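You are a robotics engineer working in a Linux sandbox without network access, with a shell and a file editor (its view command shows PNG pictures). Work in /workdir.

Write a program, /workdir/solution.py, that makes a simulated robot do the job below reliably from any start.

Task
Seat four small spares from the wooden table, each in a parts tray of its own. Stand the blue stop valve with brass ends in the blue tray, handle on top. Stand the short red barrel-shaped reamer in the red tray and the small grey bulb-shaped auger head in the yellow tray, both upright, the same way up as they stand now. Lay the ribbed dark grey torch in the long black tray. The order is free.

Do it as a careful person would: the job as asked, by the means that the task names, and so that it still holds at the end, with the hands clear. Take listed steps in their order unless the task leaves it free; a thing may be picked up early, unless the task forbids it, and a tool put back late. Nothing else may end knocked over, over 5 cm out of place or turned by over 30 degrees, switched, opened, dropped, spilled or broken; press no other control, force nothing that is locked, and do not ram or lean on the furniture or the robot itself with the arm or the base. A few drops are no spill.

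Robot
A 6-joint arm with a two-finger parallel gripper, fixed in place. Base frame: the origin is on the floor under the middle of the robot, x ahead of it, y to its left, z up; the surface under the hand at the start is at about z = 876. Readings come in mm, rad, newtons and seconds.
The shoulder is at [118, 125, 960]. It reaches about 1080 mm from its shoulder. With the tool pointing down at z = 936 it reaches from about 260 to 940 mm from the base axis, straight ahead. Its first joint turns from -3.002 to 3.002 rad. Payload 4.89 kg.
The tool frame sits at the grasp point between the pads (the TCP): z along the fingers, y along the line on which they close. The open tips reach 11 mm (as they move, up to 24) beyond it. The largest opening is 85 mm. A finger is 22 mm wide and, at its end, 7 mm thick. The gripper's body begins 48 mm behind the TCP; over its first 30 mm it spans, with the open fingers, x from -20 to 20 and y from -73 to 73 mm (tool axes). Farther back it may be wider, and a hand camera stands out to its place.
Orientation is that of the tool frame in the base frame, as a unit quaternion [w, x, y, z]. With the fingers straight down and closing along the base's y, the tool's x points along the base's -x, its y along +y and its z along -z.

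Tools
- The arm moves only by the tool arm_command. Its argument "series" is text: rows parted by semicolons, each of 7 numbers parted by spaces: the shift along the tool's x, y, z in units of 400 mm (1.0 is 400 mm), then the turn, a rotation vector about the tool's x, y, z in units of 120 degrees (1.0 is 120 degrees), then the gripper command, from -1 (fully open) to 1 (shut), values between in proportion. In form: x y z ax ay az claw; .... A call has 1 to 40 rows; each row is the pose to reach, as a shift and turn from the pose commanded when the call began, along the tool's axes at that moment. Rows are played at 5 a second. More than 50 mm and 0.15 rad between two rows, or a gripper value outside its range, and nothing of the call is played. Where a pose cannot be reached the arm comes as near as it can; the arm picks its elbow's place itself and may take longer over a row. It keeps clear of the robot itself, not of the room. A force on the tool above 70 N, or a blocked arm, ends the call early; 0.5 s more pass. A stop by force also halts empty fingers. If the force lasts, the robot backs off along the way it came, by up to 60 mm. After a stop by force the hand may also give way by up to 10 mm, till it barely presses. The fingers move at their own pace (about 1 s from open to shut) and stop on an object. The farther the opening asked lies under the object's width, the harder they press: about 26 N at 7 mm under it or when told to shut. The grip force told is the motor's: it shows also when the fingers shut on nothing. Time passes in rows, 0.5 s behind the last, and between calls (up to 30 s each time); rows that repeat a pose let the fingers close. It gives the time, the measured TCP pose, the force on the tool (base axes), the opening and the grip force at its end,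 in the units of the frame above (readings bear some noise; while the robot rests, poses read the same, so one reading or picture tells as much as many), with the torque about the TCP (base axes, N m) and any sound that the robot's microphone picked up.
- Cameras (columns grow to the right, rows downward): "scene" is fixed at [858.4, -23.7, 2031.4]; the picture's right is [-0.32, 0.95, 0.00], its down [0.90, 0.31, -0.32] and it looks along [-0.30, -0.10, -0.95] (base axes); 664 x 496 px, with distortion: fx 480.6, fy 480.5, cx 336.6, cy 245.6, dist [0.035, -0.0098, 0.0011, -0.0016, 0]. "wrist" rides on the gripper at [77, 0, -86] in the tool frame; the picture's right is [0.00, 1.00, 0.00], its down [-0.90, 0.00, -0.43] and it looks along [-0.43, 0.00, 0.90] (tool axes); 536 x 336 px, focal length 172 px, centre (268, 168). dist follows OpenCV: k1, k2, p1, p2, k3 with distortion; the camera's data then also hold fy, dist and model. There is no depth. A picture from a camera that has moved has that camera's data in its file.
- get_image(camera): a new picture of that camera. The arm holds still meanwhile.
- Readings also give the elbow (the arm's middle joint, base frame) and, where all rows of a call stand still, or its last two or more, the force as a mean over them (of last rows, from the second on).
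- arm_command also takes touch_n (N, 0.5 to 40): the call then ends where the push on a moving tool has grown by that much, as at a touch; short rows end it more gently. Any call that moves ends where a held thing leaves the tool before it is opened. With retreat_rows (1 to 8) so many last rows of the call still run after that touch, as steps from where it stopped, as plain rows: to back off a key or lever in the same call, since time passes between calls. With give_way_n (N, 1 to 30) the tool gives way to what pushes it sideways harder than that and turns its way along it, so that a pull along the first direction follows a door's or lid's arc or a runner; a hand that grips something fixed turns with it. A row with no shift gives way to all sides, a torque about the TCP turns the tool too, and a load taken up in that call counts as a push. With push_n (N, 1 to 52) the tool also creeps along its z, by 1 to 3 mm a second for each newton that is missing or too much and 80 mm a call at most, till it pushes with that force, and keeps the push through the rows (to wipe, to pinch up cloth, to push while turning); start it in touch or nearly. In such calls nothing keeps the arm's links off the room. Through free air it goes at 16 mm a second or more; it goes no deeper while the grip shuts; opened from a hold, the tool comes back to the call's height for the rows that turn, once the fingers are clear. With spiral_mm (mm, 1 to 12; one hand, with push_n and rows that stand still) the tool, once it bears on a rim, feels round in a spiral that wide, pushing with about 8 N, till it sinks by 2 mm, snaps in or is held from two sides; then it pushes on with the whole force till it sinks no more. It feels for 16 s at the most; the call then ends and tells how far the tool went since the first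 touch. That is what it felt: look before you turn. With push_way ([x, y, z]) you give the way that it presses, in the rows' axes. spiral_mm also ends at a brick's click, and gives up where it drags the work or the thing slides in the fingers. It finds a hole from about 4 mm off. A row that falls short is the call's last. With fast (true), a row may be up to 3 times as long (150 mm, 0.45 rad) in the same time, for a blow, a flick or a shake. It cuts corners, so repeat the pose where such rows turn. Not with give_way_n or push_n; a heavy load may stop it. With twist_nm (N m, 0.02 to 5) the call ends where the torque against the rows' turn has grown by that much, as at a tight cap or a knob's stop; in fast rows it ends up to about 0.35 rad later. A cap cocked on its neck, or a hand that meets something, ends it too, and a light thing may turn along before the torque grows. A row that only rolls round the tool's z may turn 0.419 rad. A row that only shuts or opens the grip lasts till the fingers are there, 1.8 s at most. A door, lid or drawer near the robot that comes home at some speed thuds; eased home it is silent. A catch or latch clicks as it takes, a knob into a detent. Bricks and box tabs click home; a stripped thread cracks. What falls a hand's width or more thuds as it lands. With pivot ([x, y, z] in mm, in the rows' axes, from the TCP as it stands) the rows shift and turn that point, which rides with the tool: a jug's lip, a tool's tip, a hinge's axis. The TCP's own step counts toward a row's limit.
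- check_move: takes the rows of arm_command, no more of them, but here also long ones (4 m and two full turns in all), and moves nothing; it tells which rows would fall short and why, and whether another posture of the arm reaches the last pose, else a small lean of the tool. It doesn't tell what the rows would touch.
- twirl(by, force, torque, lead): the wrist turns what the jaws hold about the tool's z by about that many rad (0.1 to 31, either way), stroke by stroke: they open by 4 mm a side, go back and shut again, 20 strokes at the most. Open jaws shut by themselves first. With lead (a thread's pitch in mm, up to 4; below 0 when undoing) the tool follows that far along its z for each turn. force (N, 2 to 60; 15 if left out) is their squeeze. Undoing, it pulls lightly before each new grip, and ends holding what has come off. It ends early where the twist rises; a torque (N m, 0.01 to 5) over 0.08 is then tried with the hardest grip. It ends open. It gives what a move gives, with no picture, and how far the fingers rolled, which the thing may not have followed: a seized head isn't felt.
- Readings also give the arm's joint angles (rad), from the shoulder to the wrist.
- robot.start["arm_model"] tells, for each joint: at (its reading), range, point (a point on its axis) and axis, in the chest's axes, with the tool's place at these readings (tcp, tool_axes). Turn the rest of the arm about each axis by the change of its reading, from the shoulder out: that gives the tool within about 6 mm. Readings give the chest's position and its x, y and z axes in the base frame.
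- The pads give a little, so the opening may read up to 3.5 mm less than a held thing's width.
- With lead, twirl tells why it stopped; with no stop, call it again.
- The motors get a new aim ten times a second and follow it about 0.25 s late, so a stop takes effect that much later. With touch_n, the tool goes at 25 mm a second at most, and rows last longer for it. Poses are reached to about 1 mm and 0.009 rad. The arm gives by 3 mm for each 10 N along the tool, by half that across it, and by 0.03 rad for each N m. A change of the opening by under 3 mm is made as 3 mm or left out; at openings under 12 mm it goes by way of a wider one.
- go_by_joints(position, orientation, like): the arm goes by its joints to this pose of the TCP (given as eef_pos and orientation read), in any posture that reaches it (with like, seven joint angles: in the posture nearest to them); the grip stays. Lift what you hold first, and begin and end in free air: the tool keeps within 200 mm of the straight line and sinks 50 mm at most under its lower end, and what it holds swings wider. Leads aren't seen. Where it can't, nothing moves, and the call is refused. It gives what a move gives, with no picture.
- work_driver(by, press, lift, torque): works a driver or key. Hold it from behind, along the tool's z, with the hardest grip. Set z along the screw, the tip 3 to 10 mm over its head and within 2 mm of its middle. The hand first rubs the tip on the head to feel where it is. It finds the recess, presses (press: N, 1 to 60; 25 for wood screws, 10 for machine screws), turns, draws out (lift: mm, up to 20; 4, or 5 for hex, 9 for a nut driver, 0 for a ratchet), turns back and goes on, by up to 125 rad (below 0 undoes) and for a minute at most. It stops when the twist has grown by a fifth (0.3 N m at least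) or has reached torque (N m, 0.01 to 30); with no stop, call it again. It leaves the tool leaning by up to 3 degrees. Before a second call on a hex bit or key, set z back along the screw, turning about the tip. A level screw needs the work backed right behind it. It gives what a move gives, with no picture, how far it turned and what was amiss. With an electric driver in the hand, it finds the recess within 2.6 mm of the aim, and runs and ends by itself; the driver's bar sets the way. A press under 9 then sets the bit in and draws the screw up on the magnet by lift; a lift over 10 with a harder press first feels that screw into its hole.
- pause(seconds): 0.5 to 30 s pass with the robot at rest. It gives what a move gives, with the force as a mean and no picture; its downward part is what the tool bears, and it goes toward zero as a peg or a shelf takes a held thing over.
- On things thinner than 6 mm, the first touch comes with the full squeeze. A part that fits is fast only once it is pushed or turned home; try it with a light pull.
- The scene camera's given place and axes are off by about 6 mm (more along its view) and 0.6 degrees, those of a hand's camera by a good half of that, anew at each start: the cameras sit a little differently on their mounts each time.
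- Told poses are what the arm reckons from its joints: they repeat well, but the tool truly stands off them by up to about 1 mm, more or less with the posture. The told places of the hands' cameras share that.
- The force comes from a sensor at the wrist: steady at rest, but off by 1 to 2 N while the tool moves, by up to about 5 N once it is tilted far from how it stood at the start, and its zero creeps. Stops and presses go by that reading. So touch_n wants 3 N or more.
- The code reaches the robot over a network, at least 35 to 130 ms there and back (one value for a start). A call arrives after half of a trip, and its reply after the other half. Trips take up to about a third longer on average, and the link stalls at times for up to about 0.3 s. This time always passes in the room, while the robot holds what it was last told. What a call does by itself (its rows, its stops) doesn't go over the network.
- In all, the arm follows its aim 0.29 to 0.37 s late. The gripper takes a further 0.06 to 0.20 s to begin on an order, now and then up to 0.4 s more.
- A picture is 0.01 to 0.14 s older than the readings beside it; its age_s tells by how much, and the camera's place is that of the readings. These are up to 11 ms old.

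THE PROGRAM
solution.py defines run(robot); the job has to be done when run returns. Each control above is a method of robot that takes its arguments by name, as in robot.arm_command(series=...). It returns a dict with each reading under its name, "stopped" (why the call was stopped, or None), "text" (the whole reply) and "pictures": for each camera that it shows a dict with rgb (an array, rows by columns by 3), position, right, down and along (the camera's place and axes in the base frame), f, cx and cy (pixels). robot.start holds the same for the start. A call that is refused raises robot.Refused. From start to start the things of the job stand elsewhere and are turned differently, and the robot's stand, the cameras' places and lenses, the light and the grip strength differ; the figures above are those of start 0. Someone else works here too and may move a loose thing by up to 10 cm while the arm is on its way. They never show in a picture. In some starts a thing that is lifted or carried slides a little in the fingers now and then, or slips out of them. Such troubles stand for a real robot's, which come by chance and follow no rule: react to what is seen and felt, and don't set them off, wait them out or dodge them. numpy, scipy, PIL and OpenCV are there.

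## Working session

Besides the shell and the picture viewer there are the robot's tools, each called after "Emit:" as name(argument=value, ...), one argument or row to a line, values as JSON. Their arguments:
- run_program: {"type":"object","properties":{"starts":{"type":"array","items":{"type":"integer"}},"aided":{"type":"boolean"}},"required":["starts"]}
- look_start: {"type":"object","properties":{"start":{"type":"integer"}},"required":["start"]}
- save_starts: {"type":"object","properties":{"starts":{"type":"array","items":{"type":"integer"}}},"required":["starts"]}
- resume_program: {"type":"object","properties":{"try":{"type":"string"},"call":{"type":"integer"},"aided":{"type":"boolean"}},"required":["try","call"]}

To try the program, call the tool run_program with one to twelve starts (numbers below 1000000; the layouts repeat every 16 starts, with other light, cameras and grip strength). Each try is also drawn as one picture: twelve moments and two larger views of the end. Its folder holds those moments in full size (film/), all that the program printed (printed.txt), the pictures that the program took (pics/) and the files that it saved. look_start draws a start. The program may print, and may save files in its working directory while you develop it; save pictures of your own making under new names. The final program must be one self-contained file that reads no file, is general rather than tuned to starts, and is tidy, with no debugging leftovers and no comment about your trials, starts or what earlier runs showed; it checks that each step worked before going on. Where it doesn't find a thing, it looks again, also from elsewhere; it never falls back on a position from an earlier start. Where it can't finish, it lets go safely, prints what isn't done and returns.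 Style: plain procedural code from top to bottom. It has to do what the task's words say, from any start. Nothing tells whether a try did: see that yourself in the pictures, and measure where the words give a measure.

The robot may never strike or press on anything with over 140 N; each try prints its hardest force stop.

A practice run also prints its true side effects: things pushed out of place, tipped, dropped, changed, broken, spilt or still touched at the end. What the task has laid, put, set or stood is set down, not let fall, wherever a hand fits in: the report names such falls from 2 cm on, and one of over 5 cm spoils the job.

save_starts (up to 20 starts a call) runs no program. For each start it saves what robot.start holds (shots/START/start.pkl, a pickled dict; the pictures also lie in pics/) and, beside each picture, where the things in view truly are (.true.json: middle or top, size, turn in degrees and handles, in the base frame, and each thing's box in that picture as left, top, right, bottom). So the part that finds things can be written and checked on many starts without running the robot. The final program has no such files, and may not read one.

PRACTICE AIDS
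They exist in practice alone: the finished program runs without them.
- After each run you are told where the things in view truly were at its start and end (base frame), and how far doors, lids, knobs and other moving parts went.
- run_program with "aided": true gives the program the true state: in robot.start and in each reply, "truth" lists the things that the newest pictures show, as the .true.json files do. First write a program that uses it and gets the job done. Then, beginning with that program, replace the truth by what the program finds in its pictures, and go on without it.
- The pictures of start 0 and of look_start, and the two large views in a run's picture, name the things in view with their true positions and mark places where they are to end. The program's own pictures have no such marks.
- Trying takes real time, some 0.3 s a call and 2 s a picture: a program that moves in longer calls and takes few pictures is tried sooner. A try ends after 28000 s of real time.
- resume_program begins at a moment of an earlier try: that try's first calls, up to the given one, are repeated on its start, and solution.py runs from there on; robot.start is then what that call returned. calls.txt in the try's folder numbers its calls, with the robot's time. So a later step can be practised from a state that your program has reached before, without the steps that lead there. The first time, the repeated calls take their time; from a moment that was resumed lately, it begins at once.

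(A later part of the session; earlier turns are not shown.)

```bash
cd /workdir && grep -v survey runs/010_start2/log.txt | cut -c1-170 | head -190
```

```text
  > finger_offset [-1.4 -1.4  3.2]
25 IMG scene scene_view valve:[695.0, -125.0, 908.0] y-101 t0 reamer:[871.0, 128.0, 901.0] y158 t0 auger head:[560.0, -152.0, 910.0] y13 t0 torch:[713.0, -538.0, 895.0] y
  > leads blue tray [blue tray s0 0.85 at [414.8 -80.4 876. ] yaw -1 err [-5.2 -0.4] | blue tray s0 0.33 at [ 888.9 -576.4  876. ] yaw 238 err [ 468.9 -496.4]]
  > leads red tray [red tray s0 0.80 at [418.1 155.5 876. ] yaw -1 err [-1.9 -4.5]]
  > leads yellow tray [yellow tray s0 0.84 at [ 666.9 -325.7  876. ] yaw 0 err [-3.1 -5.7]]
  > leads black tray [black tray s0 0.82 at [ 432.8 -401.1  876. ] yaw 180 err [ 2.8 -1.1]]
  > leads auger head [auger head s0 0.50 at [ 558.  -155.4  902. ] yaw 0 err [-2.  -3.4] | auger head s0 0.36 at [630.6 265.2 902. ] yaw 0 err [ 70.6 417.2] | auger head 
  > leads valve [valve s0 0.66 at [ 695.6 -130.7  898. ] yaw 82 err [ 0.6 -5.7] | valve s0 0.34 at [471.8  -5.3 902. ] yaw 1 err [-223.2  119.7]]
  > leads reamer [reamer s0 0.86 at [872.1 123.6 901. ] yaw 0 err [ 1.1 -4.4]]
  > leads torch [torch s0 0.77 at [ 710.7 -540.4  895.5] yaw 230 err [-2.3 -2.4] | torch s0 0.55 at [ 793.  -116.6  895.5] yaw 87 err [ 80.  421.4] | torch s0 0.48 at [ 7
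26 arm move<travel<look<close_views t68.2 [570.0, -219.4, 1038.6] w 85.2 g 0.1 F [-0.1, -0.8, 0.3] q 1.566 0.375 
27 IMG wrist hand_view<look<close_views<inspect valve:[695.0, -125.0, 908.0] y-101 t0 auger head:[560.0, -152.0, 910.0] y13 t0
28 arm move<look<close_views<inspect t70.2 [606.4, -197.2, 1037.3] w 85.2 g 0.1 F [-0.4, -0.9, 0.4] q 1.492 0.44 
29 IMG wrist hand_view<look<close_views<inspect valve:[695.0, -125.0, 908.0] y-101 t0 auger head:[560.0, -152.0, 910.0] y13 t0
  > refine blue tray s0 0.50 at [419.8 -87.  876. ] yaw 0 err [-0.2 -7. ]
  > refine yellow tray s0 0.44 at [ 675.3 -325.7  876. ] yaw 0 err [ 5.3 -5.7]
  > search [yellow tray s0 0.45 at [ 676.1 -325.8  876. ] yaw 90 err [ 6.1 -5.8] | yellow tray s0 0.45 at [ 676.1 -325.8  876. ] yaw 180 err [ 6.1 -5.8]]
  > refine black tray s0 0.54 at [ 430.3 -404.5  876. ] yaw 180 err [ 0.3 -4.5]
  > update_trays [blue tray | black tray]
  > search [auger head s0 0.60 at [ 560.5 -155.4  902. ] yaw 0 err [ 0.5 -3.4]]
  > inspect auger head auger head s0 0.60 at [ 560.5 -155.4  902. ] yaw 0 err [ 0.5 -3.4]
  > grip pose [ 563.3 -154.6  904.1] [ 14.5 -35.    0. ] space 12.0 lift 79 open 59.0 rights True
30 arm move<travel<pick_up<pick_up t79.0 [563.5, -155.3, 983.4] w 59.1 g 0.1 F [0.2, -0.3, 0.1] q 1.454 -0.555 
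31 IMG wrist hand_view<pick_up<pick_up<seat valve:[695.0, -125.0, 908.0] y-101 t0 auger head:[560.0, -152.0, 910.0] y13 t0
  > refine auger head s0 0.62 at [ 562.  -153.9  902. ] yaw 0 err [ 2.  -1.9]
32 arm feel_down<pick_up<pick_up<seat t83.4 [563.0, -154.8, 904.1] w 59.1 g 0.0 F [0.9, 0.4, 0.4] q 1.562 -0.55 
33 arm set_opening<pick_up<pick_up<seat t85.2 [563.1, -154.7, 904.3] w 38.7 g 40.8 F [0.7, 0.1, 0.4] q 1.562 -0.55  mean force: [0.75, 0.23, 0.45]
34 arm move<pick_up<pick_up<seat t87.8 [562.9, -154.5, 983.1] w 38.7 g 40.5 F [1.0, -0.4, -1.4] q 1.459 -0.557 
35 arm move<travel<deliver<seat t92.2 [650.4, -344.0, 1029.4] w 38.7 g 39.8 F [0.2, 0.6, -1.6] q 0.983 -0.977 
36 IMG wrist hand_view<deliver<seat valve:[695.0, -125.0, 908.0] y-101 t0 auger head:[651.0, -344.0, 1036.0] y30 t5 torch:[713.0, -538.0, 895.0] y-130 t4
  > refine yellow tray s0 0.33 at [ 670.3 -325.7  876. ] yaw -1 err [ 0.3 -5.7]
  > search [yellow tray s0 0.32 at [ 648.5 -347.5  876. ] yaw 90 err [-21.5 -27.5] | yellow tray s0 0.28 at [ 649.3 -397.8  876. ] yaw 180 err [-20.7 -77.8]]
  > update_trays []
  > set pose [ 649.2 -344.4  908.3] [ 29.7 -35.    0. ] space 18.0 lift 88 state 0 False
37 arm feel_down<set_down<set_down<deliver t97.6 [649.5, -344.5, 938.2] w 38.7 g 39.8 F [0.5, 0.6, -1.2] q 1.148 -0.983 
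38 arm feel_down<set_down<set_down<deliver t101.2 [648.8, -344.2, 909.3] w 38.7 g 40.2 F [0.6, 0.7, -0.3] q 1.189 -0.983 stopped in row 15: the force on the tool changed 
39 arm set_opening<let_go<set_down<set_down t102.8 [648.8, -344.1, 909.2] w 59.1 g 0.0 F [0.5, 0.7, -0.3] q 1.183 -0.977  mean force: [0.45, 0.62, -0.36]
40 arm move<set_down<set_down<deliver t105.6 [649.1, -344.2, 997.5] w 59.1 g 0.0 F [0.0, 0.4, -1.5] q 1.051 -0.979 
41 arm move<travel<look<close_views t108.0 [687.4, -296.1, 1042.3] w 59.1 g 0.1 F [-0.8, -0.6, 0.1] q 1.133 -1.129 
42 arm set_opening<look<close_views<inspect t109.6 [687.3, -296.1, 1042.3] w 85.2 g 0.1 F [-0.8, -0.7, -0.1] q 1.133 -1.129  mean force: [-0.81, -0.73, 0.1]
43 IMG wrist hand_view<look<close_views<inspect valve:[695.0, -125.0, 908.0] y-101 t0 auger head:[648.0, -342.0, 914.0] y30 t0 torch:[713.0, -538.0, 895.0] y-130 t4
44 arm move<look<close_views<inspect t111.4 [709.8, -332.1, 1041.6] w 85.2 g 0.0 F [-0.1, -0.1, -0.4] q 0.993 -1.152 
45 IMG wrist hand_view<look<close_views<inspect valve:[695.0, -125.0, 908.0] y-101 t0 auger head:[648.0, -342.0, 914.0] y30 t0 torch:[713.0, -538.0, 895.0] y-130 t4
  > refine yellow tray s0 0.78 at [ 670.3 -325.7  876. ] yaw 0 err [ 0.3 -5.7]
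  > update_trays [yellow tray]
  > search [auger head s0 0.58 at [ 649.9 -343.7  906. ] yaw 0 err [ 1.9 -1.7]]
  > inspect auger head auger head s0 0.58 at [ 649.9 -343.7  906. ] yaw 0 err [ 1.9 -1.7]
46 arm move<travel<look<close_views t116.8 [758.3, -113.7, 1037.5] w 85.2 g 0.0 F [-0.4, -0.3, -0.2] q 1.054 -0.895 
47 IMG wrist hand_view<look<close_views<inspect valve:[695.0, -125.0, 908.0] y-101 t0
48 arm move<look<close_views<inspect t118.6 [733.3, -78.5, 1037.6] w 85.2 g 0.0 F [-0.4, -0.4, 0.0] q 1.166 -0.86 
49 IMG wrist hand_view<look<close_views<inspect valve:[695.0, -125.0, 908.0] y-101 t0 reamer:[871.0, 128.0, 901.0] y158 t0
  > refine yellow tray s0 0.50 at [ 671.9 -324.1  876. ] yaw 0 err [ 1.9 -4.1]
  > update_trays [yellow tray]
  > search [valve s0 0.62 at [ 697.9 -127.6  898. ] yaw 79 err [ 2.9 -2.6] | valve s2 0.47 at [ 697.8 -127.4  897.8] yaw 79 err [ 2.8 -2.4] | valve s1 0.46 at [ 698.1 -12
  > inspect valve valve s0 0.62 at [ 697.9 -127.6  898. ] yaw 79 err [ 2.9 -2.6]
  > grip pose [ 698.1 -126.5  939.9] [79. -5.  0.] space 24.0 lift 67 open 48.0 rights True
50 arm move<travel<pick_up<pick_up t129.0 [698.4, -127.0, 1007.5] w 48.3 g 0.1 F [-0.2, 0.3, 0.2] q 1.464 -1.747 
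51 IMG wrist hand_view<pick_up<pick_up<seat valve:[695.0, -125.0, 908.0] y-101 t0 auger head:[648.0, -342.0, 914.0] y30 t0
  > refine valve s0 0.58 at [ 696.4 -125.6  898. ] yaw 79 err [ 1.4 -0.6]
52 arm feel_down<pick_up<pick_up<seat t133.1 [698.0, -126.5, 939.4] w 48.3 g 0.0 F [0.2, 0.2, 0.4] q 1.564 -1.758 
53 arm set_opening<pick_up<pick_up<seat t134.9 [697.9, -126.3, 939.4] w 29.1 g 42.2 F [-0.2, -0.1, 0.2] q 1.559 -1.754  mean force: [-0.42, 0.19, 0.22]
54 arm move<pick_up<pick_up<seat t137.4 [697.7, -126.7, 1006.8] w 29.1 g 41.4 F [-0.9, -0.1, -2.1] q 1.466 -1.747 
55 arm move<travel<deliver<seat t143.1 [420.5, -85.8, 1064.5] w 29.1 g 41.7 F [-0.8, 0.0, -0.8] q 2.051 -1.798 
56 IMG wrist hand_view<deliver<seat valve:[420.0, -85.0, 1033.0] y-109 t1
  > refine blue tray s0 0.69 at [421.5 -84.5 876. ] yaw 0 err [ 1.5 -4.5]
  > update_trays [blue tray]
  > set pose [420.2 -85.8 943.4] [71.5 -5.   0. ] space 24.0 lift 112 state 0 True
57 arm move<set_down<set_down<deliver t146.2 [420.5, -86.0, 973.9] w 29.1 g 41.4 F [0.5, -0.1, -1.8] q 2.248 -1.791 
58 arm feel_down<set_down<set_down<deliver t149.9 [420.3, -85.9, 943.0] w 29.1 g 41.7 F [0.4, -0.2, 0.3] q 2.307 -1.791 stopped in row 15: the force on the tool changed b
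59 arm set_opening<let_go<set_down<set_down t151.4 [420.3, -85.9, 943.0] w 48.9 g 0.1 F [-0.1, -0.5, -0.1] q 2.307 -1.791  mean force: [-0.05, -0.27, -0.01]
60 arm move<set_down<set_down<deliver t154.6 [420.1, -86.1, 1054.9] w 48.9 g 0.2 F [-0.5, -0.2, -0.2] q 2.077 -1.791 
61 arm move<travel<look<close_views t156.5 [453.3, -31.6, 1042.2] w 48.9 g 0.0 F [-0.1, 0.3, -0.3] q 2.053 -1.689 
62 arm set_opening<look<close_views<inspect t158.3 [453.3, -31.6, 1042.2] w 85.2 g 0.1 F [-0.3, 0.9, 0.0] q 2.053 -1.691  mean force: [-0.31, 0.73, -0.02]
63 IMG wrist hand_view<look<close_views<inspect valve:[420.0, -85.0, 912.0] y-109 t0
64 arm move<look<close_views<inspect t160.1 [410.8, -23.0, 1041.9] w 85.2 g 0.0 F [-0.1, 0.4, -0.4] q 2.133 -1.698 
65 IMG wrist hand_view<look<close_views<inspect valve:[420.0, -85.0, 912.0] y-109 t0
  > refine blue tray s0 0.76 at [420.7 -84.5 876. ] yaw 1 err [ 0.7 -4.5]
  > update_trays [blue tray]
  > search [valve s0 0.51 at [421.2 -85.5 902. ] yaw 71 err [ 1.2 -0.5] | valve s0 0.51 at [421.  -85.7 902. ] yaw 71 err [ 1.  -0.7] | valve s1 0.42 at [421.5 -86.  902.
  > inspect valve valve s0 0.51 at [421.2 -85.5 902. ] yaw 71 err [ 1.2 -0.5]
66 arm move<travel<look<close_views t178.3 [828.7, 170.9, 1038.7] w 85.2 g 0.1 F [-0.6, 0.7, -0.1] q 0.888 -1.88 
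67 IMG wrist hand_view<look<close_views<inspect reamer:[871.0, 128.0, 901.0] y158 t0
68 arm move<look<close_views<inspect t180.1 [868.2, 187.6, 1038.8] w 85.2 g 0.0 F [-0.9, 0.1, -0.5] q 0.627 -1.864 
69 IMG wrist hand_view<look<close_views<inspect reamer:[871.0, 128.0, 901.0] y158 t0
  > update_trays []
  > search [reamer s0 0.82 at [872.9 127.3 901. ] yaw 0 err [ 1.9 -0.7] | reamer s2 0.58 at [872.9 126.8 901.1] yaw 0 err [ 1.9 -1.2] | reamer s1 0.43 at [805.9 126.1 901
  > inspect reamer reamer s0 0.82 at [872.9 127.3 901. ] yaw 0 err [ 1.9 -0.7]
  > grip pose [872.9 127.3 902.2] [38.3  0.   0. ] space 18.0 lift 59 open 70.0 rights True
70 arm move<travel<pick_up<pick_up t186.8 [872.5, 127.3, 961.4] w 70.5 g 0.0 F [-0.5, -0.2, -0.6] q 0.805 -0.67 
71 IMG wrist hand_view<pick_up<pick_up<seat reamer:[871.0, 128.0, 901.0] y158 t0
  > refine reamer s0 0.77 at [873.9 125.3 901. ] yaw 0 err [ 2.9 -2.7]
72 arm feel_down<pick_up<pick_up<seat t190.5 [873.0, 127.1, 902.1] w 70.5 g 0.0 F [-0.5, -0.1, 0.3] q 0.899 -0.679 
73 arm set_opening<pick_up<pick_up<seat t192.3 [873.0, 127.1, 902.3] w 51.3 g 40.4 F [-0.1, -0.1, 0.4] q 0.899 -0.677  mean force: [-0.44, -0.21, 0.41]
74 arm move<pick_up<pick_up<seat t194.6 [873.1, 127.3, 961.4] w 51.3 g 41.1 F [-0.8, 0.2, -1.0] q 0.798 -0.677 
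75 arm move<travel<deliver<seat t200.3 [427.9, 164.8, 1025.7] w 50.7 g 40.3 F [-0.2, -0.2, 0.0] q 2.077 -0.742 
76 IMG wrist hand_view<deliver<seat valve:[420.0, -85.0, 912.0] y-109 t0 reamer:[427.0, 164.0, 1025.0] y167 t0
  > refine red tray s0 0.61 at [422.2 155.5 876. ] yaw 0 err [ 2.2 -4.5]
  > update_trays [red tray]
  > set pose [428.2 165.3 906.3] [47.1 -0.   0. ] space 18.0 lift 70 state 0 True
77 arm move<set_down<set_down<deliver t203.3 [428.2, 165.1, 936.2] w 50.7 g 40.4 F [-0.4, -1.0, -0.2] q 2.246 -0.74 
78 arm feel_down<set_down<set_down<deliver t207.0 [428.7, 165.3, 905.8] w 50.7 g 40.9 F [0.0, -0.5, 0.2] q 2.293 -0.74 stopped in row 15: the force on the tool changed by
79 arm set_opening<let_go<set_down<set_down t208.6 [428.7, 165.2, 905.9] w 71.7 g 0.0 F [-0.1, -0.5, 0.1] q 2.293 -0.74  mean force: [-0.16, -0.39, 0.04]
80 arm move<set_down<set_down<deliver t211.2 [428.3, 165.0, 976.1] w 71.7 g 0.2 F [-0.1, 0.2, -0.1] q 2.169 -0.738 
81 arm move<travel<look<close_views t213.1 [483.1, 199.5, 1042.0] w 71.7 g 0.1 F [-1.1, -0.3, 0.1] q 1.791 -0.675 
82 arm set_opening<look<close_views<inspect t214.7 [483.1, 199.4, 1042.0] w 85.2 g 0.1 F [-1.4, -0.1, -0.3] q 1.791 -0.677  mean force: [-1.18, -0.31, -0.06]
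83 IMG wrist hand_view<look<close_views<inspect reamer:[427.0, 165.0, 905.0] y167 t0
84 arm move<look<close_views<inspect t216.5 [449.5, 226.4, 1041.9] w 85.2 g 0.0 F [0.2, 0.4, 0.0] q 1.824 -0.606 
85 IMG wrist hand_view<look<close_views<inspect reamer:[427.0, 165.0, 905.0] y167 t0
  > refine red tray s0 0.70 at [422.2 155.5 876. ] yaw 0 err [ 2.2 -4.5]
  > update_trays [red tray]
  > search [reamer s0 0.64 at [430.2 163.5 905. ] yaw 0 err [ 3.2 -1.5] | reamer s1 0.46 at [493.  328.  901.5] yaw 3 err [ 66. 163.] | reamer s1 0.43 at [355.2 103.5 905
  > inspect reamer reamer s0 0.64 at [430.2 163.5 905. ] yaw 0 err [ 3.2 -1.5]
86 arm move<travel<look<close_views t229.4 [709.5, -477.5, 1036.2] w 85.2 g 0.0 F [0.3, 0.5, -0.2] q 0.803 -1.93 
87 IMG wrist hand_view<look<close_views<inspect auger head:[648.0, -342.0, 914.0] y30 t0 torch:[713.0, -538.0, 895.0] y-130 t4
88 arm move<look<close_views<inspect t231.2 [754.2, -491.6, 1037.3] w 85.2 g 0.1 F [-0.6, 0.1, -0.4] q 0.471 -1.923 
89 IMG wrist hand_view<look<close_views<inspect auger head:[648.0, -342.0, 914.0] y30 t0 torch:[713.0, -538.0, 895.0] y-130 t4
  > update_trays []
  > search [torch s0 0.78 at [ 714.2 -539.   895.5] yaw 230 err [ 1.2 -1. ] | torch s0 0.78 at [ 713.7 -538.8  895.5] yaw 230 err [ 0.7 -0.8] | torch s0 0.47 at [ 748.3 -
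  > inspect torch torch s0 0.78 at [ 714.2 -539.   895.5] yaw 230 err [ 1.2 -1. ]
  > grip pose [ 712.4 -541.   903.3] [ 50.3 -10.    0. ] space 6.0 lift 55 open 52.0 rights True
90 arm move<travel<pick_up<pick_up t235.4 [712.3, -541.8, 958.5] w 52.5 g 0.0 F [-0.2, 0.2, -0.2] q 0.635 -1.681 
91 IMG wrist hand_view<pick_up<pick_up<seat auger head:[648.0, -342.0, 914.0] y30 t0 torch:[713.0, -538.0, 895.0] y-130 t4
  > refine torch s0 0.66 at [ 715.2 -539.5  895.5] yaw 229 err [ 2.2 -1.5]
92 arm feel_down<pick_up<pick_up<seat t239.1 [713.0, -540.4, 903.6] w 52.5 g 0.1 F [-0.3, -0.1, -0.1] q 0.761 -1.682 
93 arm set_opening<pick_up<pick_up<seat t240.9 [713.1, -540.4, 903.8] w 31.2 g 41.8 F [-0.3, 0.3, 0.0] q 0.761 -1.682  mean force: [-0.32, 0.06, -0.04]
94 arm move<pick_up<pick_up<seat t243.1 [712.1, -541.1, 957.6] w 31.2 g 41.5 F [-0.2, -0.2, -2.0] q 0.642 -1.676 
95 arm move<travel<deliver<seat t248.3 [428.6, -407.3, 1012.3] w 31.2 g 41.9 F [-0.4, 0.6, -1.2] q 1.785 -1.929 
96 IMG wrist hand_view<deliver<seat auger head:[648.0, -342.0, 914.0] y30 t0 torch:[430.0, -406.0, 1004.0] y-127 t4
  > refine black tray s0 0.54 at [ 437. -402.  876.] yaw 181 err [ 7. -2.]
  > update_trays [black tray]
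  > set pose [ 429.2 -405.9  939.8] [ 52.2 -10.    0. ] space 24.0 lift 63 state 0 True
97 arm move<set_down<set_down<deliver t250.5 [429.6, -405.8, 969.4] w 31.2 g 41.5 F [0.2, 0.5, -1.6] q 1.859 -1.918 
98 arm feel_down<set_down<set_down<deliver t254.2 [428.8, -405.8, 939.4] w 31.2 g 42.0 F [-0.2, 0.0, 0.0] q 1.902 -1.92 stopped in row 16: the force on the tool changed b
99 arm set_opening<let_go<set_down<set_down t255.8 [428.8, -405.8, 939.4] w 51.3 g 0.0 F [-0.8, 0.0, 0.3] q 1.902 -1.92  mean force: [-0.72, 0.07, 0.27]
100 arm move<set_down<set_down<deliver t258.2 [429.1, -405.7, 1001.8] w 51.3 g 0.2 F [-0.7, 0.0, -0.3] q 1.808 -1.92 
101 arm move<travel<look<close_views t260.2 [455.8, -345.7, 1074.5] w 51.3 g 0.0 F [0.0, -0.1, -0.1] q 1.698 -1.716 
102 arm set_opening<look<close_views<inspect t262.0 [455.8, -345.8, 1074.4] w 85.2 g 0.2 F [-0.3, 0.0, -0.3] q 1.698 -1.716  mean force: [-0.27, -0.15, -0.13]
103 IMG wrist hand_view<look<close_views<inspect auger head:[648.0, -342.0, 914.0] y30 t0 torch:[430.0, -404.0, 931.0] y-128 t4
104 arm move<look<close_views<inspect t263.8 [488.5, -374.7, 1073.8] w 85.2 g 0.1 F [-0.5, -0.4, -0.1] q 1.581 -1.703 
105 IMG wrist hand_view<look<close_views<inspect auger head:[648.0, -342.0, 914.0] y30 t0 torch:[430.0, -404.0, 931.0] y-128 t4
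  > refine black tray s0 0.63 at [ 436.1 -401.1  876. ] yaw 180 err [ 6.1 -1.1]
  > update_trays [black tray]
  > search [torch s0 0.50 at [ 431.1 -405.8  931.5] yaw 232 err [ 1.1 -1.8] | torch s0 0.36 at [ 465.1 -362.4  931.5] yaw 52 err [35.1 41.6]]
  > inspect torch torch s0 0.50 at [ 431.1 -405.8  931.5] yaw 232 err [ 1.1 -1.8]
106 arm move<travel<look<close_views t269.9 [675.8, -285.2, 1042.6] w 85.2 g 0.0 F [-0.5, -0.2, -0.1] q 1.244 -1.389 
107 IMG wrist hand_view<look<close_views<inspect auger head:[648.0, -342.0, 914.0] y30 t0
108 arm move<look<close_views<inspect t271.7 [706.0, -314.1, 1041.4] w 85.2 g 0.0 F [-0.3, 0.7, -0.7] q 1.091 -1.4 
109 IMG wrist hand_view<look<close_views<inspect auger head:[648.0, -342.0, 914.0] y30 t0
  > refine yellow tray s0 0.80 at [ 669.4 -324.9  876. ] yaw 1 err [-0.6 -4.9]
  > update_trays [yellow tray]
  > search [auger head s0 0.57 at [ 649.9 -343.2  906. ] yaw 0 err [ 1.9 -1.2] | auger head s1 0.29 at [ 464.6 -287.2  930.6] yaw 17 err [-183.4   54.8] | auger head s0 0
  > inspect auger head auger head s0 0.57 at [ 649.9 -343.2  906. ] yaw 0 err [ 1.9 -1.2]
110 arm move<travel<look<close_views t279.2 [477.9, -54.4, 1041.2] w 85.2 g 0.0 F [-0.6, 0.1, 0.4] q 1.943 -1.196 
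111 IMG wrist hand_view<look<close_views<inspect valve:[420.0, -85.0, 912.0] y-109 t0 reamer:[427.0, 165.0, 905.0] y167 t0
112 arm move<look<close_views<inspect t280.9 [445.2, -25.5, 1041.9] w 85.2 g 0.1 F [0.0, -0.2, -0.4] q 2.014 -1.159 
113 IMG wrist hand_view<look<close_views<inspect valve:[420.0, -85.0, 912.0] y-109 t0 reamer:[427.0, 165.0, 905.0] y167 t0
  > refine blue tray s0 0.81 at [421.5 -77.  876. ] yaw 0 err [1.5 3. ]
  > update_trays [blue tray]
  > search [valve s0 0.51 at [423.5 -86.9 902. ] yaw 74 err [ 3.5 -1.9] | valve s0 0.50 at [423.2 -87.  902. ] yaw 74 err [ 3.2 -2. ] | valve s2 0.42 at [423.5 -86.9 901.
  > inspect valve valve s0 0.51 at [423.5 -86.9 902. ] yaw 74 err [ 3.5 -1.9]
114 arm move<travel<look<close_views t298.9 [485.4, 197.1, 1041.1] w 85.2 g 0.0 F [-0.5, -0.4, -0.3] q 1.784 -0.672 
115 IMG wrist hand_view<look<close_views<inspect reamer:[427.0, 165.0, 905.0] y167 t0
116 arm move<look<close_views<inspect t300.7 [451.6, 224.0, 1042.4] w 85.2 g 0.1 F [0.0, 0.5, 0.1] q 1.827 -0.611 
117 IMG wrist hand_view<look<close_views<inspect reamer:[427.0, 165.0, 905.0] y167 t0
  > refine red tray s0 0.72 at [422.2 161.3 876. ] yaw 0 err [2.2 1.3]
  > update_trays [red tray]
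  > search [reamer s0 0.64 at [430.2 163.8 905. ] yaw 0 err [ 3.2 -1.2] | reamer s1 0.57 at [522.1 260.8 901.5] yaw 60 err [95.1 95.8] | reamer s1 0.41 at [354.7 108.3 90
  > inspect reamer reamer s0 0.64 at [430.2 163.8 905. ] yaw 0 err [ 3.2 -1.2]
118 arm move<travel<look<close_views t316.6 [456.6, -346.5, 1075.0] w 85.2 g 0.0 F [-0.5, -0.2, 0.4] q 1.695 -1.712 
119 IMG wrist hand_view<look<close_views<inspect auger head:[648.0, -342.0, 914.0] y30 t0 torch:[430.0, -404.0, 931.0] y-128 t4
120 arm move<look<close_views<inspect t318.3 [488.8, -375.8, 1074.5] w 85.2 g 0.1 F [0.5, 0.1, 0.3] q 1.578 -1.7 
121 IMG wrist hand_view<look<close_views<inspect auger head:[648.0, -342.0, 914.0] y30 t0 torch:[430.0, -404.0, 931.0] y-128 t4
  > refine black tray s0 0.68 at [ 431.1 -401.1  876. ] yaw 180 err [ 1.1 -1.1]
  > update_trays [black tray]
  > search [torch s0 0.50 at [ 431.6 -406.2  931.5] yaw 232 err [ 1.6 -2.2] | torch s0 0.31 at [ 460.7 -367.9  931.5] yaw 55 err [30.7 36.1] | torch s0 0.28 at [ 453.6 -2
  > inspect torch torch s0 0.50 at [ 431.6 -406.2  931.5] yaw 232 err [ 1.6 -2.2]
122 arm back_off t324.3 [488.9, -375.8, 1134.1] w 85.2 g 0.1 F [-0.3, -0.5, -1.1] q 1.442 -1.7 
PRINT All four parts are seated.
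cpu 120.815320536
```

View /workdir/runs/010_start2/film.png

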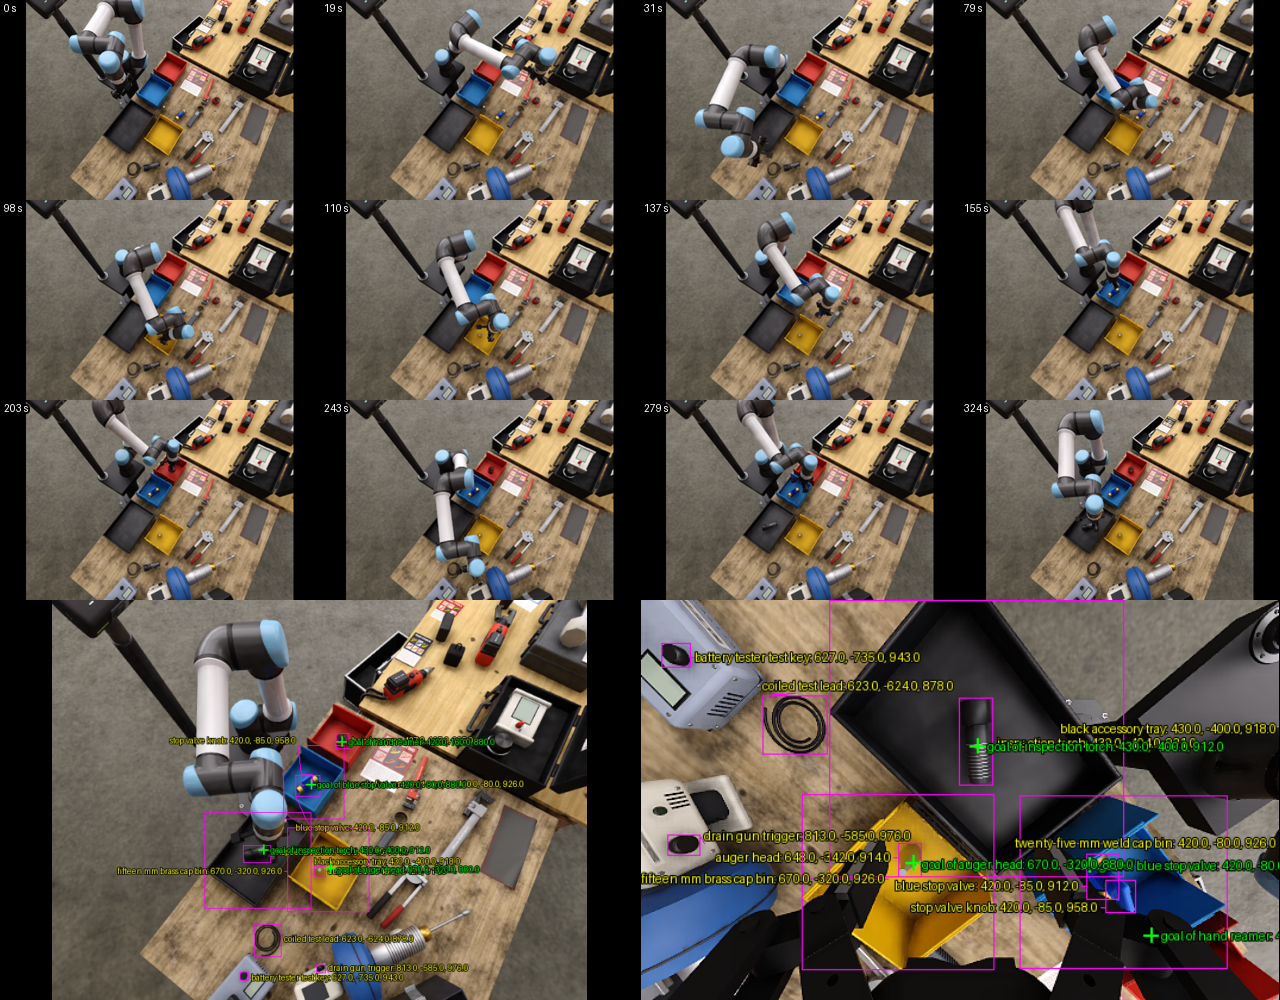

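Emit:
run_program(
  starts=[0,1,4,13],
  aided=true,
)

```text
start 0: the program ran to its end; ended at 329 s after 135 calls; force stops 0; side effects: none; picture: runs/011_start0/film.png
truly, at the start (base frame, mm): blue stop valve middle [915.0, -100.0, 908.0], turned -90.0 degrees; 25 mm weld cap bin top [420.0, -130.0, 880.0], turned -90.0 degrees; hand reamer middle [894.0, 3.0, 901.0], turned -25.0 degrees; 25 mm weld bend bin top [420.0, 110.0, 880.0], turned -90.0 degrees; auger head middle [641.0, -216.0, 910.0], turned 165.0 degrees; 15 mm brass cap bin top [670.0, -370.0, 880.0], turned -90.0 degrees; inspection torch middle [713.0, -588.0, 895.0], turned -130.0 degrees; black accessory tray top [430.0, -450.0, 912.0], turned -90.0 degrees; twenty-five mm weld cap bin middle [420.0, -130.0, 926.0], turned -90.0 degrees; twenty-five mm weld bend bin middle [420.0, 110.0, 926.0], turned -90.0 degrees; leaflet middle [645.0, 155.0, 876.0], its own corners [[569.0, 32.0, 876.0], [729.0, 38.0, 876.0], [721.0, 278.0, 876.0], [561.0, 272.0, 876.0]], 100% lying open; strap wrench middle [795.0, -121.0, 890.0], turned -94.0 degrees
truly, at the end (base frame, mm): blue stop valve middle [417.0, -133.0, 912.0], turned -85.0 degrees; 25 mm weld cap bin top [420.0, -130.0, 880.0], turned -90.0 degrees; hand reamer middle [416.0, 113.0, 905.0], turned -6.0 degrees; 25 mm weld bend bin top [420.0, 110.0, 880.0], turned -90.0 degrees; auger head middle [668.0, -371.0, 914.0], turned 145.0 degrees; 15 mm brass cap bin top [670.0, -370.0, 880.0], turned -90.0 degrees; inspection torch middle [433.0, -447.0, 931.0], turned -126.0 degrees; black accessory tray top [430.0, -450.0, 912.0], turned -90.0 degrees; black accessory tray middle [430.0, -450.0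, 918.0], turned -90.0 degrees; fifteen mm brass cap bin middle [670.0, -370.0, 926.0], turned -90.0 degrees; stop valve knob middle [417.0, -133.0, 958.0], turned to 0.0 degrees (shut 0.0, open 90.0); twenty-five mm weld cap bin middle [420.0, -130.0, 926.0], turned -90.0 degrees; coiled test lead middle [623.0, -674.0, 878.0]; drain gun trigger middle [813.0, -635.0, 976.0], slid to -0.0 (shut 0.0, open 5.0); battery tester test key middle [627.0, -785.0, 943.0], slid to -0.0 (shut 0.0, open 5.0)
truly, parts that move: pipe wrench hook jaw slides from -18 (shut) to 20 (open) mm: 0 at the start, 0 to 0 on the way, 0 at the end; drain gun trigger slides from 0 (shut) to 5 (open) mm: -0 at the start, -0 to -0 on the way, -0 at the end; drain gun drum turns from 0 (shut) to 360 (open) degrees: -0 at the start, -0 to -0 on the way, -0 at the end; battery tester test key slides from 0 (shut) to 5 (open) mm: -0 at the start, -0 to -0 on the way, -0 at the end; stop valve knob turns from 0 (shut) to 90 (open) degrees: 0 at the start, 0 to 0.1 on the way, 0 at the end; hand tube bender arm turns from 0 (shut) to 170 (open) degrees: 0 at the start, 0 to 0 on the way, 0 at the end; black listening case right latch turns from 0 (shut) to 170 (open) degrees: 170 at the start, 170 to 170 on the way, 170 at the end; aluminium pipe wrench hook jaw slides from -24 (shut) to 28 (open) mm: 0 at the start, 0 to 0 on the way, 0 at the end
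torch: it slipped out of the fingers
All four parts are seated.

start 1: the program ran to its end; ended at 871 s after 408 calls; force stops 0; side effects: spare bulb head tipped; picture: runs/011_start1/film.png
truly, at the start (base frame, mm): blue stop valve middle [893.0, -7.0, 908.0], turned 167.0 degrees; 25 mm weld cap bin top [420.0, -130.0, 880.0], turned -90.0 degrees; hand reamer middle [910.0, 215.0, 901.0], turned -56.0 degrees; 25 mm weld bend bin top [420.0, 110.0, 880.0], turned -90.0 degrees; auger head middle [604.0, -14.0, 910.0], turned -58.0 degrees; 15 mm brass cap bin top [670.0, -370.0, 880.0], turned -90.0 degrees; inspection torch middle [713.0, -588.0, 895.0], turned -130.0 degrees; black accessory tray top [430.0, -450.0, 912.0], turned -90.0 degrees; twenty-five mm weld bend bin middle [420.0, 110.0, 926.0], turned -90.0 degrees; twenty-five mm weld cap bin middle [420.0, -130.0, 926.0], turned -90.0 degrees; leaflet middle [645.0, 155.0, 876.0], its own corners [[569.0, 32.0, 876.0], [729.0, 38.0, 876.0], [721.0, 278.0, 876.0], [561.0, 272.0, 876.0]], 100% lying open; pipe wrench middle [787.0, 149.0, 887.0], turned -82.0 degrees; pipe wrench hook jaw middle [809.0, 39.0, 887.0], slid to 0.0 (shut -18.0, open 20.0); strap wrench middle [795.0, -121.0, 890.0], turned -94.0 degrees
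truly, at the end (base frame, mm): blue stop valve middle [418.0, -132.0, 912.0], turned 170.0 degrees; 25 mm weld cap bin top [420.0, -130.0, 880.0], turned -90.0 degrees; hand reamer middle [438.0, 113.0, 905.0], turned -54.0 degrees; 25 mm weld bend bin top [420.0, 110.0, 880.0], turned -90.0 degrees; auger head middle [645.0, 217.0, 892.0], turned -154.0 degrees; 15 mm brass cap bin top [670.0, -370.0, 880.0], turned -90.0 degrees; inspection torch middle [428.0, -449.0, 931.0], turned -127.0 degrees; black accessory tray top [430.0, -450.0, 912.0], turned -90.0 degrees; black accessory tray middle [430.0, -450.0, 918.0], turned -90.0 degrees; fifteen mm brass cap bin middle [670.0, -370.0, 926.0], turned -90.0 degrees; stop valve knob middle [418.0, -132.0, 958.0], turned to 0.1 degrees (shut 0.0, open 90.0); twenty-five mm weld cap bin middle [420.0, -130.0, 926.0], turned -90.0 degrees; coiled test lead middle [623.0, -674.0, 878.0]
truly, parts that move: pipe wrench hook jaw slides from -18 (shut) to 20 (open) mm: 0 at the start, 0 to 0 on the way, 0 at the end; stop valve knob turns from 0 (shut) to 90 (open) degrees: -0 at the start, -0 to 0.1 on the way, 0.1 at the end; drain gun trigger slides from 0 (shut) to 5 (open) mm: -0 at the start, -0 to -0 on the way, -0 at the end; drain gun drum turns from 0 (shut) to 360 (open) degrees: -0 at the start, -0 to -0 on the way, -0 at the end; battery tester test key slides from 0 (shut) to 5 (open) mm: -0 at the start, -0 to -0 on the way, -0 at the end; steel tool box right latch turns from 0 (shut) to 170 (open) degrees: 170 at the start, 170 to 170 on the way, 170 at the end; hand tube bender arm turns from 0 (shut) to 170 (open) degrees: 0 at the start, 0 to 0 on the way, 0 at the end; black listening case right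 latch turns from 0 (shut) to 170 (open) degrees: 170 at the start, 170 to 170 on the way, 170 at the end
auger head: it slipped out of the fingers
auger head: the hand touched something on its way down
auger head: it slipped out of the fingers
auger head: the hand touched something on its way down
auger head: the hand touched something on its way down
auger head: the hand touched something on its way down
auger head: the hand touched something on its way down
auger head: the hand touched something on its way down
auger head: it or its tray was not found
torch: it slipped out of the fingers
torch: it slipped out of the fingers
auger head: it or its tray was not found
Not done: auger head

start 4: the program ran to its end; ended at 691 s after 285 calls; force stops 0; side effects: spare bulb head tipped; picture: runs/011_start4/film.png
truly, at the start (base frame, mm): blue stop valve middle [892.0, 65.0, 908.0], turned -155.0 degrees; 25 mm weld cap bin top [420.0, -130.0, 880.0], turned -90.0 degrees; hand reamer middle [879.0, 176.0, 901.0], turned -151.0 degrees; 25 mm weld bend bin top [420.0, 110.0, 880.0], turned -90.0 degrees; auger head middle [580.0, -41.0, 910.0], turned 62.0 degrees; 15 mm brass cap bin top [670.0, -370.0, 880.0], turned -90.0 degrees; inspection torch middle [713.0, -588.0, 895.0], turned -130.0 degrees; black accessory tray top [430.0, -450.0, 912.0], turned -90.0 degrees; black accessory tray middle [430.0, -450.0, 918.0], turned -90.0 degrees; twenty-five mm weld cap bin middle [420.0, -130.0, 926.0], turned -90.0 degrees
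truly, at the end (base frame, mm): blue stop valve middle [417.0, -135.0, 912.0], turned -156.0 degrees; 25 mm weld cap bin top [420.0, -130.0, 880.0], turned -90.0 degrees; hand reamer middle [418.0, 118.0, 905.0], turned -140.0 degrees; 25 mm weld bend bin top [420.0, 110.0, 880.0], turned -90.0 degrees; auger head middle [626.0, -5.0, 892.0], turned -78.0 degrees; 15 mm brass cap bin top [670.0, -370.0, 880.0], turned -90.0 degrees; inspection torch middle [430.0, -451.0, 931.0], turned -142.0 degrees; black accessory tray top [430.0, -450.0, 912.0], turned -90.0 degrees; black accessory tray middle [430.0, -450.0, 918.0], turned -90.0 degrees; fifteen mm brass cap bin middle [670.0, -370.0, 926.0], turned -90.0 degrees; stop valve knob middle [417.0, -135.0, 958.0], turned to 0.0 degrees (shut 0.0, open 90.0); twenty-five mm weld cap bin middle [420.0, -130.0, 926.0], turned -90.0 degrees; coiled test lead middle [623.0, -674.0, 878.0]; drain gun trigger middle [813.0, -635.0, 976.0], slid to -0.0 (shut 0.0, open 5.0)
truly, parts that move: pipe wrench hook jaw slides from -18 (shut) to 20 (open) mm: 0 at the start, 0 to 0 on the way, 0 at the end; stop valve knob turns from 0 (shut) to 90 (open) degrees: -0 at the start, -0 to 0.1 on the way, 0 at the end; black listening case right latch turns from 0 (shut) to 170 (open) degrees: 170 at the start, 170 to 170 on the way, 170 at the end; aluminium pipe wrench hook jaw slides from -24 (shut) to 28 (open) mm: 0 at the start, 0 to 0 on the way, 0 at the end; hand tube bender arm turns from 0 (shut) to 170 (open) degrees: 0 at the start, 0 to 0 on the way, 0 at the end; drain gun drum turns from 0 (shut) to 360 (open) degrees: -0 at the start, -0 to -0 on the way, -0 at the end; drain gun trigger slides from 0 (shut) to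 5 (open) mm: -0 at the start, -0 to -0 on the way, -0 at the end; steel tool box left latch turns from 0 (shut) to 170 (open) degrees: 170 at the start, 170 to 170 on the way, 170 at the end
auger head: it slipped out of the fingers
auger head: it slipped out of the fingers
auger head: it or its tray was not found
torch: it slipped out of the fingers
auger head: it or its tray was not found
Not done: auger head

start 13: the program ran to its end; ended at 318 s after 124 calls; force stops 0; side effects: none; picture: runs/011_start13/film.png
truly, at the start (base frame, mm): blue stop valve middle [880.0, 43.0, 908.0], turned -83.0 degrees; 25 mm weld cap bin top [420.0, -130.0, 880.0], turned -90.0 degrees; hand reamer middle [972.0, 227.0, 901.0], turned 108.0 degrees; 25 mm weld bend bin top [420.0, 110.0, 880.0], turned -90.0 degrees; auger head middle [559.0, -113.0, 910.0], turned -9.0 degrees; 15 mm brass cap bin top [670.0, -370.0, 880.0], turned -90.0 degrees; inspection torch middle [713.0, -588.0, 895.0], turned -130.0 degrees; black accessory tray top [430.0, -450.0, 912.0], turned -90.0 degrees; twenty-five mm weld cap bin middle [420.0, -130.0, 926.0], turned -90.0 degrees; twenty-five mm weld bend bin middle [420.0, 110.0, 926.0], turned -90.0 degrees; black accessory tray middle [430.0, -450.0, 918.0], turned -90.0 degrees; fifteen mm brass cap bin middle [670.0, -370.0, 926.0], turned -90.0 degrees
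truly, at the end (base frame, mm): blue stop valve middle [408.0, -127.0, 912.0], turned -85.0 degrees; hand reamer middle [418.0, 107.0, 905.0], turned 126.0 degrees; 25 mm weld bend bin top [420.0, 110.0, 880.0], turned -90.0 degrees; auger head middle [647.0, -391.0, 914.0], turned 24.0 degrees; 15 mm brass cap bin top [670.0, -370.0, 880.0], turned -90.0 degrees; inspection torch middle [433.0, -452.0, 931.0], turned -126.0 degrees; black accessory tray top [430.0, -450.0, 912.0], turned -90.0 degrees; black accessory tray middle [430.0, -450.0, 918.0], turned -90.0 degrees; coiled test lead middle [623.0, -674.0, 878.0]; fifteen mm brass cap bin middle [670.0, -370.0, 926.0], turned -90.0 degrees; battery tester test key middle [627.0, -785.0, 943.0], slid to -0.0 (shut 0.0, open 5.0); drain gun trigger middle [813.0, -635.0, 976.0], slid to -0.0 (shut 0.0, open 5.0); stop valve knob middle [408.0, -127.0, 958.0], turned to 0.5 degrees (shut 0.0, open 90.0); twenty-five mm weld cap bin middle [420.0, -130.0, 926.0], turned -90.0 degrees; battery tester middle [645.0, -840.0, 906.0], turned -98.0 degrees
truly, parts that move: pipe wrench hook jaw slides from -18 (shut) to 20 (open) mm: 0 at the start, 0 to 0 on the way, 0 at the end; stop valve knob turns from 0 (shut) to 90 (open) degrees: 0 at the start, 0 to 0.6 on the way, 0.5 at the end; black listening case right latch turns from 0 (shut) to 170 (open) degrees: 170 at the start, 170 to 170 on the way, 170 at the end; aluminium pipe wrench hook jaw slides from -24 (shut) to 28 (open) mm: 0 at the start, 0 to 0 on the way, 0 at the end; hand tube bender arm turns from 0 (shut) to 170 (open) degrees: 0 at the start, 0 to 0 on the way, 0 at the end; drain gun drum turns from 0 (shut) to 360 (open) degrees: -0 at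 the start, -0 to -0 on the way, -0 at the end; drain gun trigger slides from 0 (shut) to 5 (open) mm: -0 at the start, -0 to -0 on the way, -0 at the end; battery tester test key slides from 0 (shut) to 5 (open) mm: -0 at the start, -0 to -0 on the way, -0 at the end
All four parts are seated.
```

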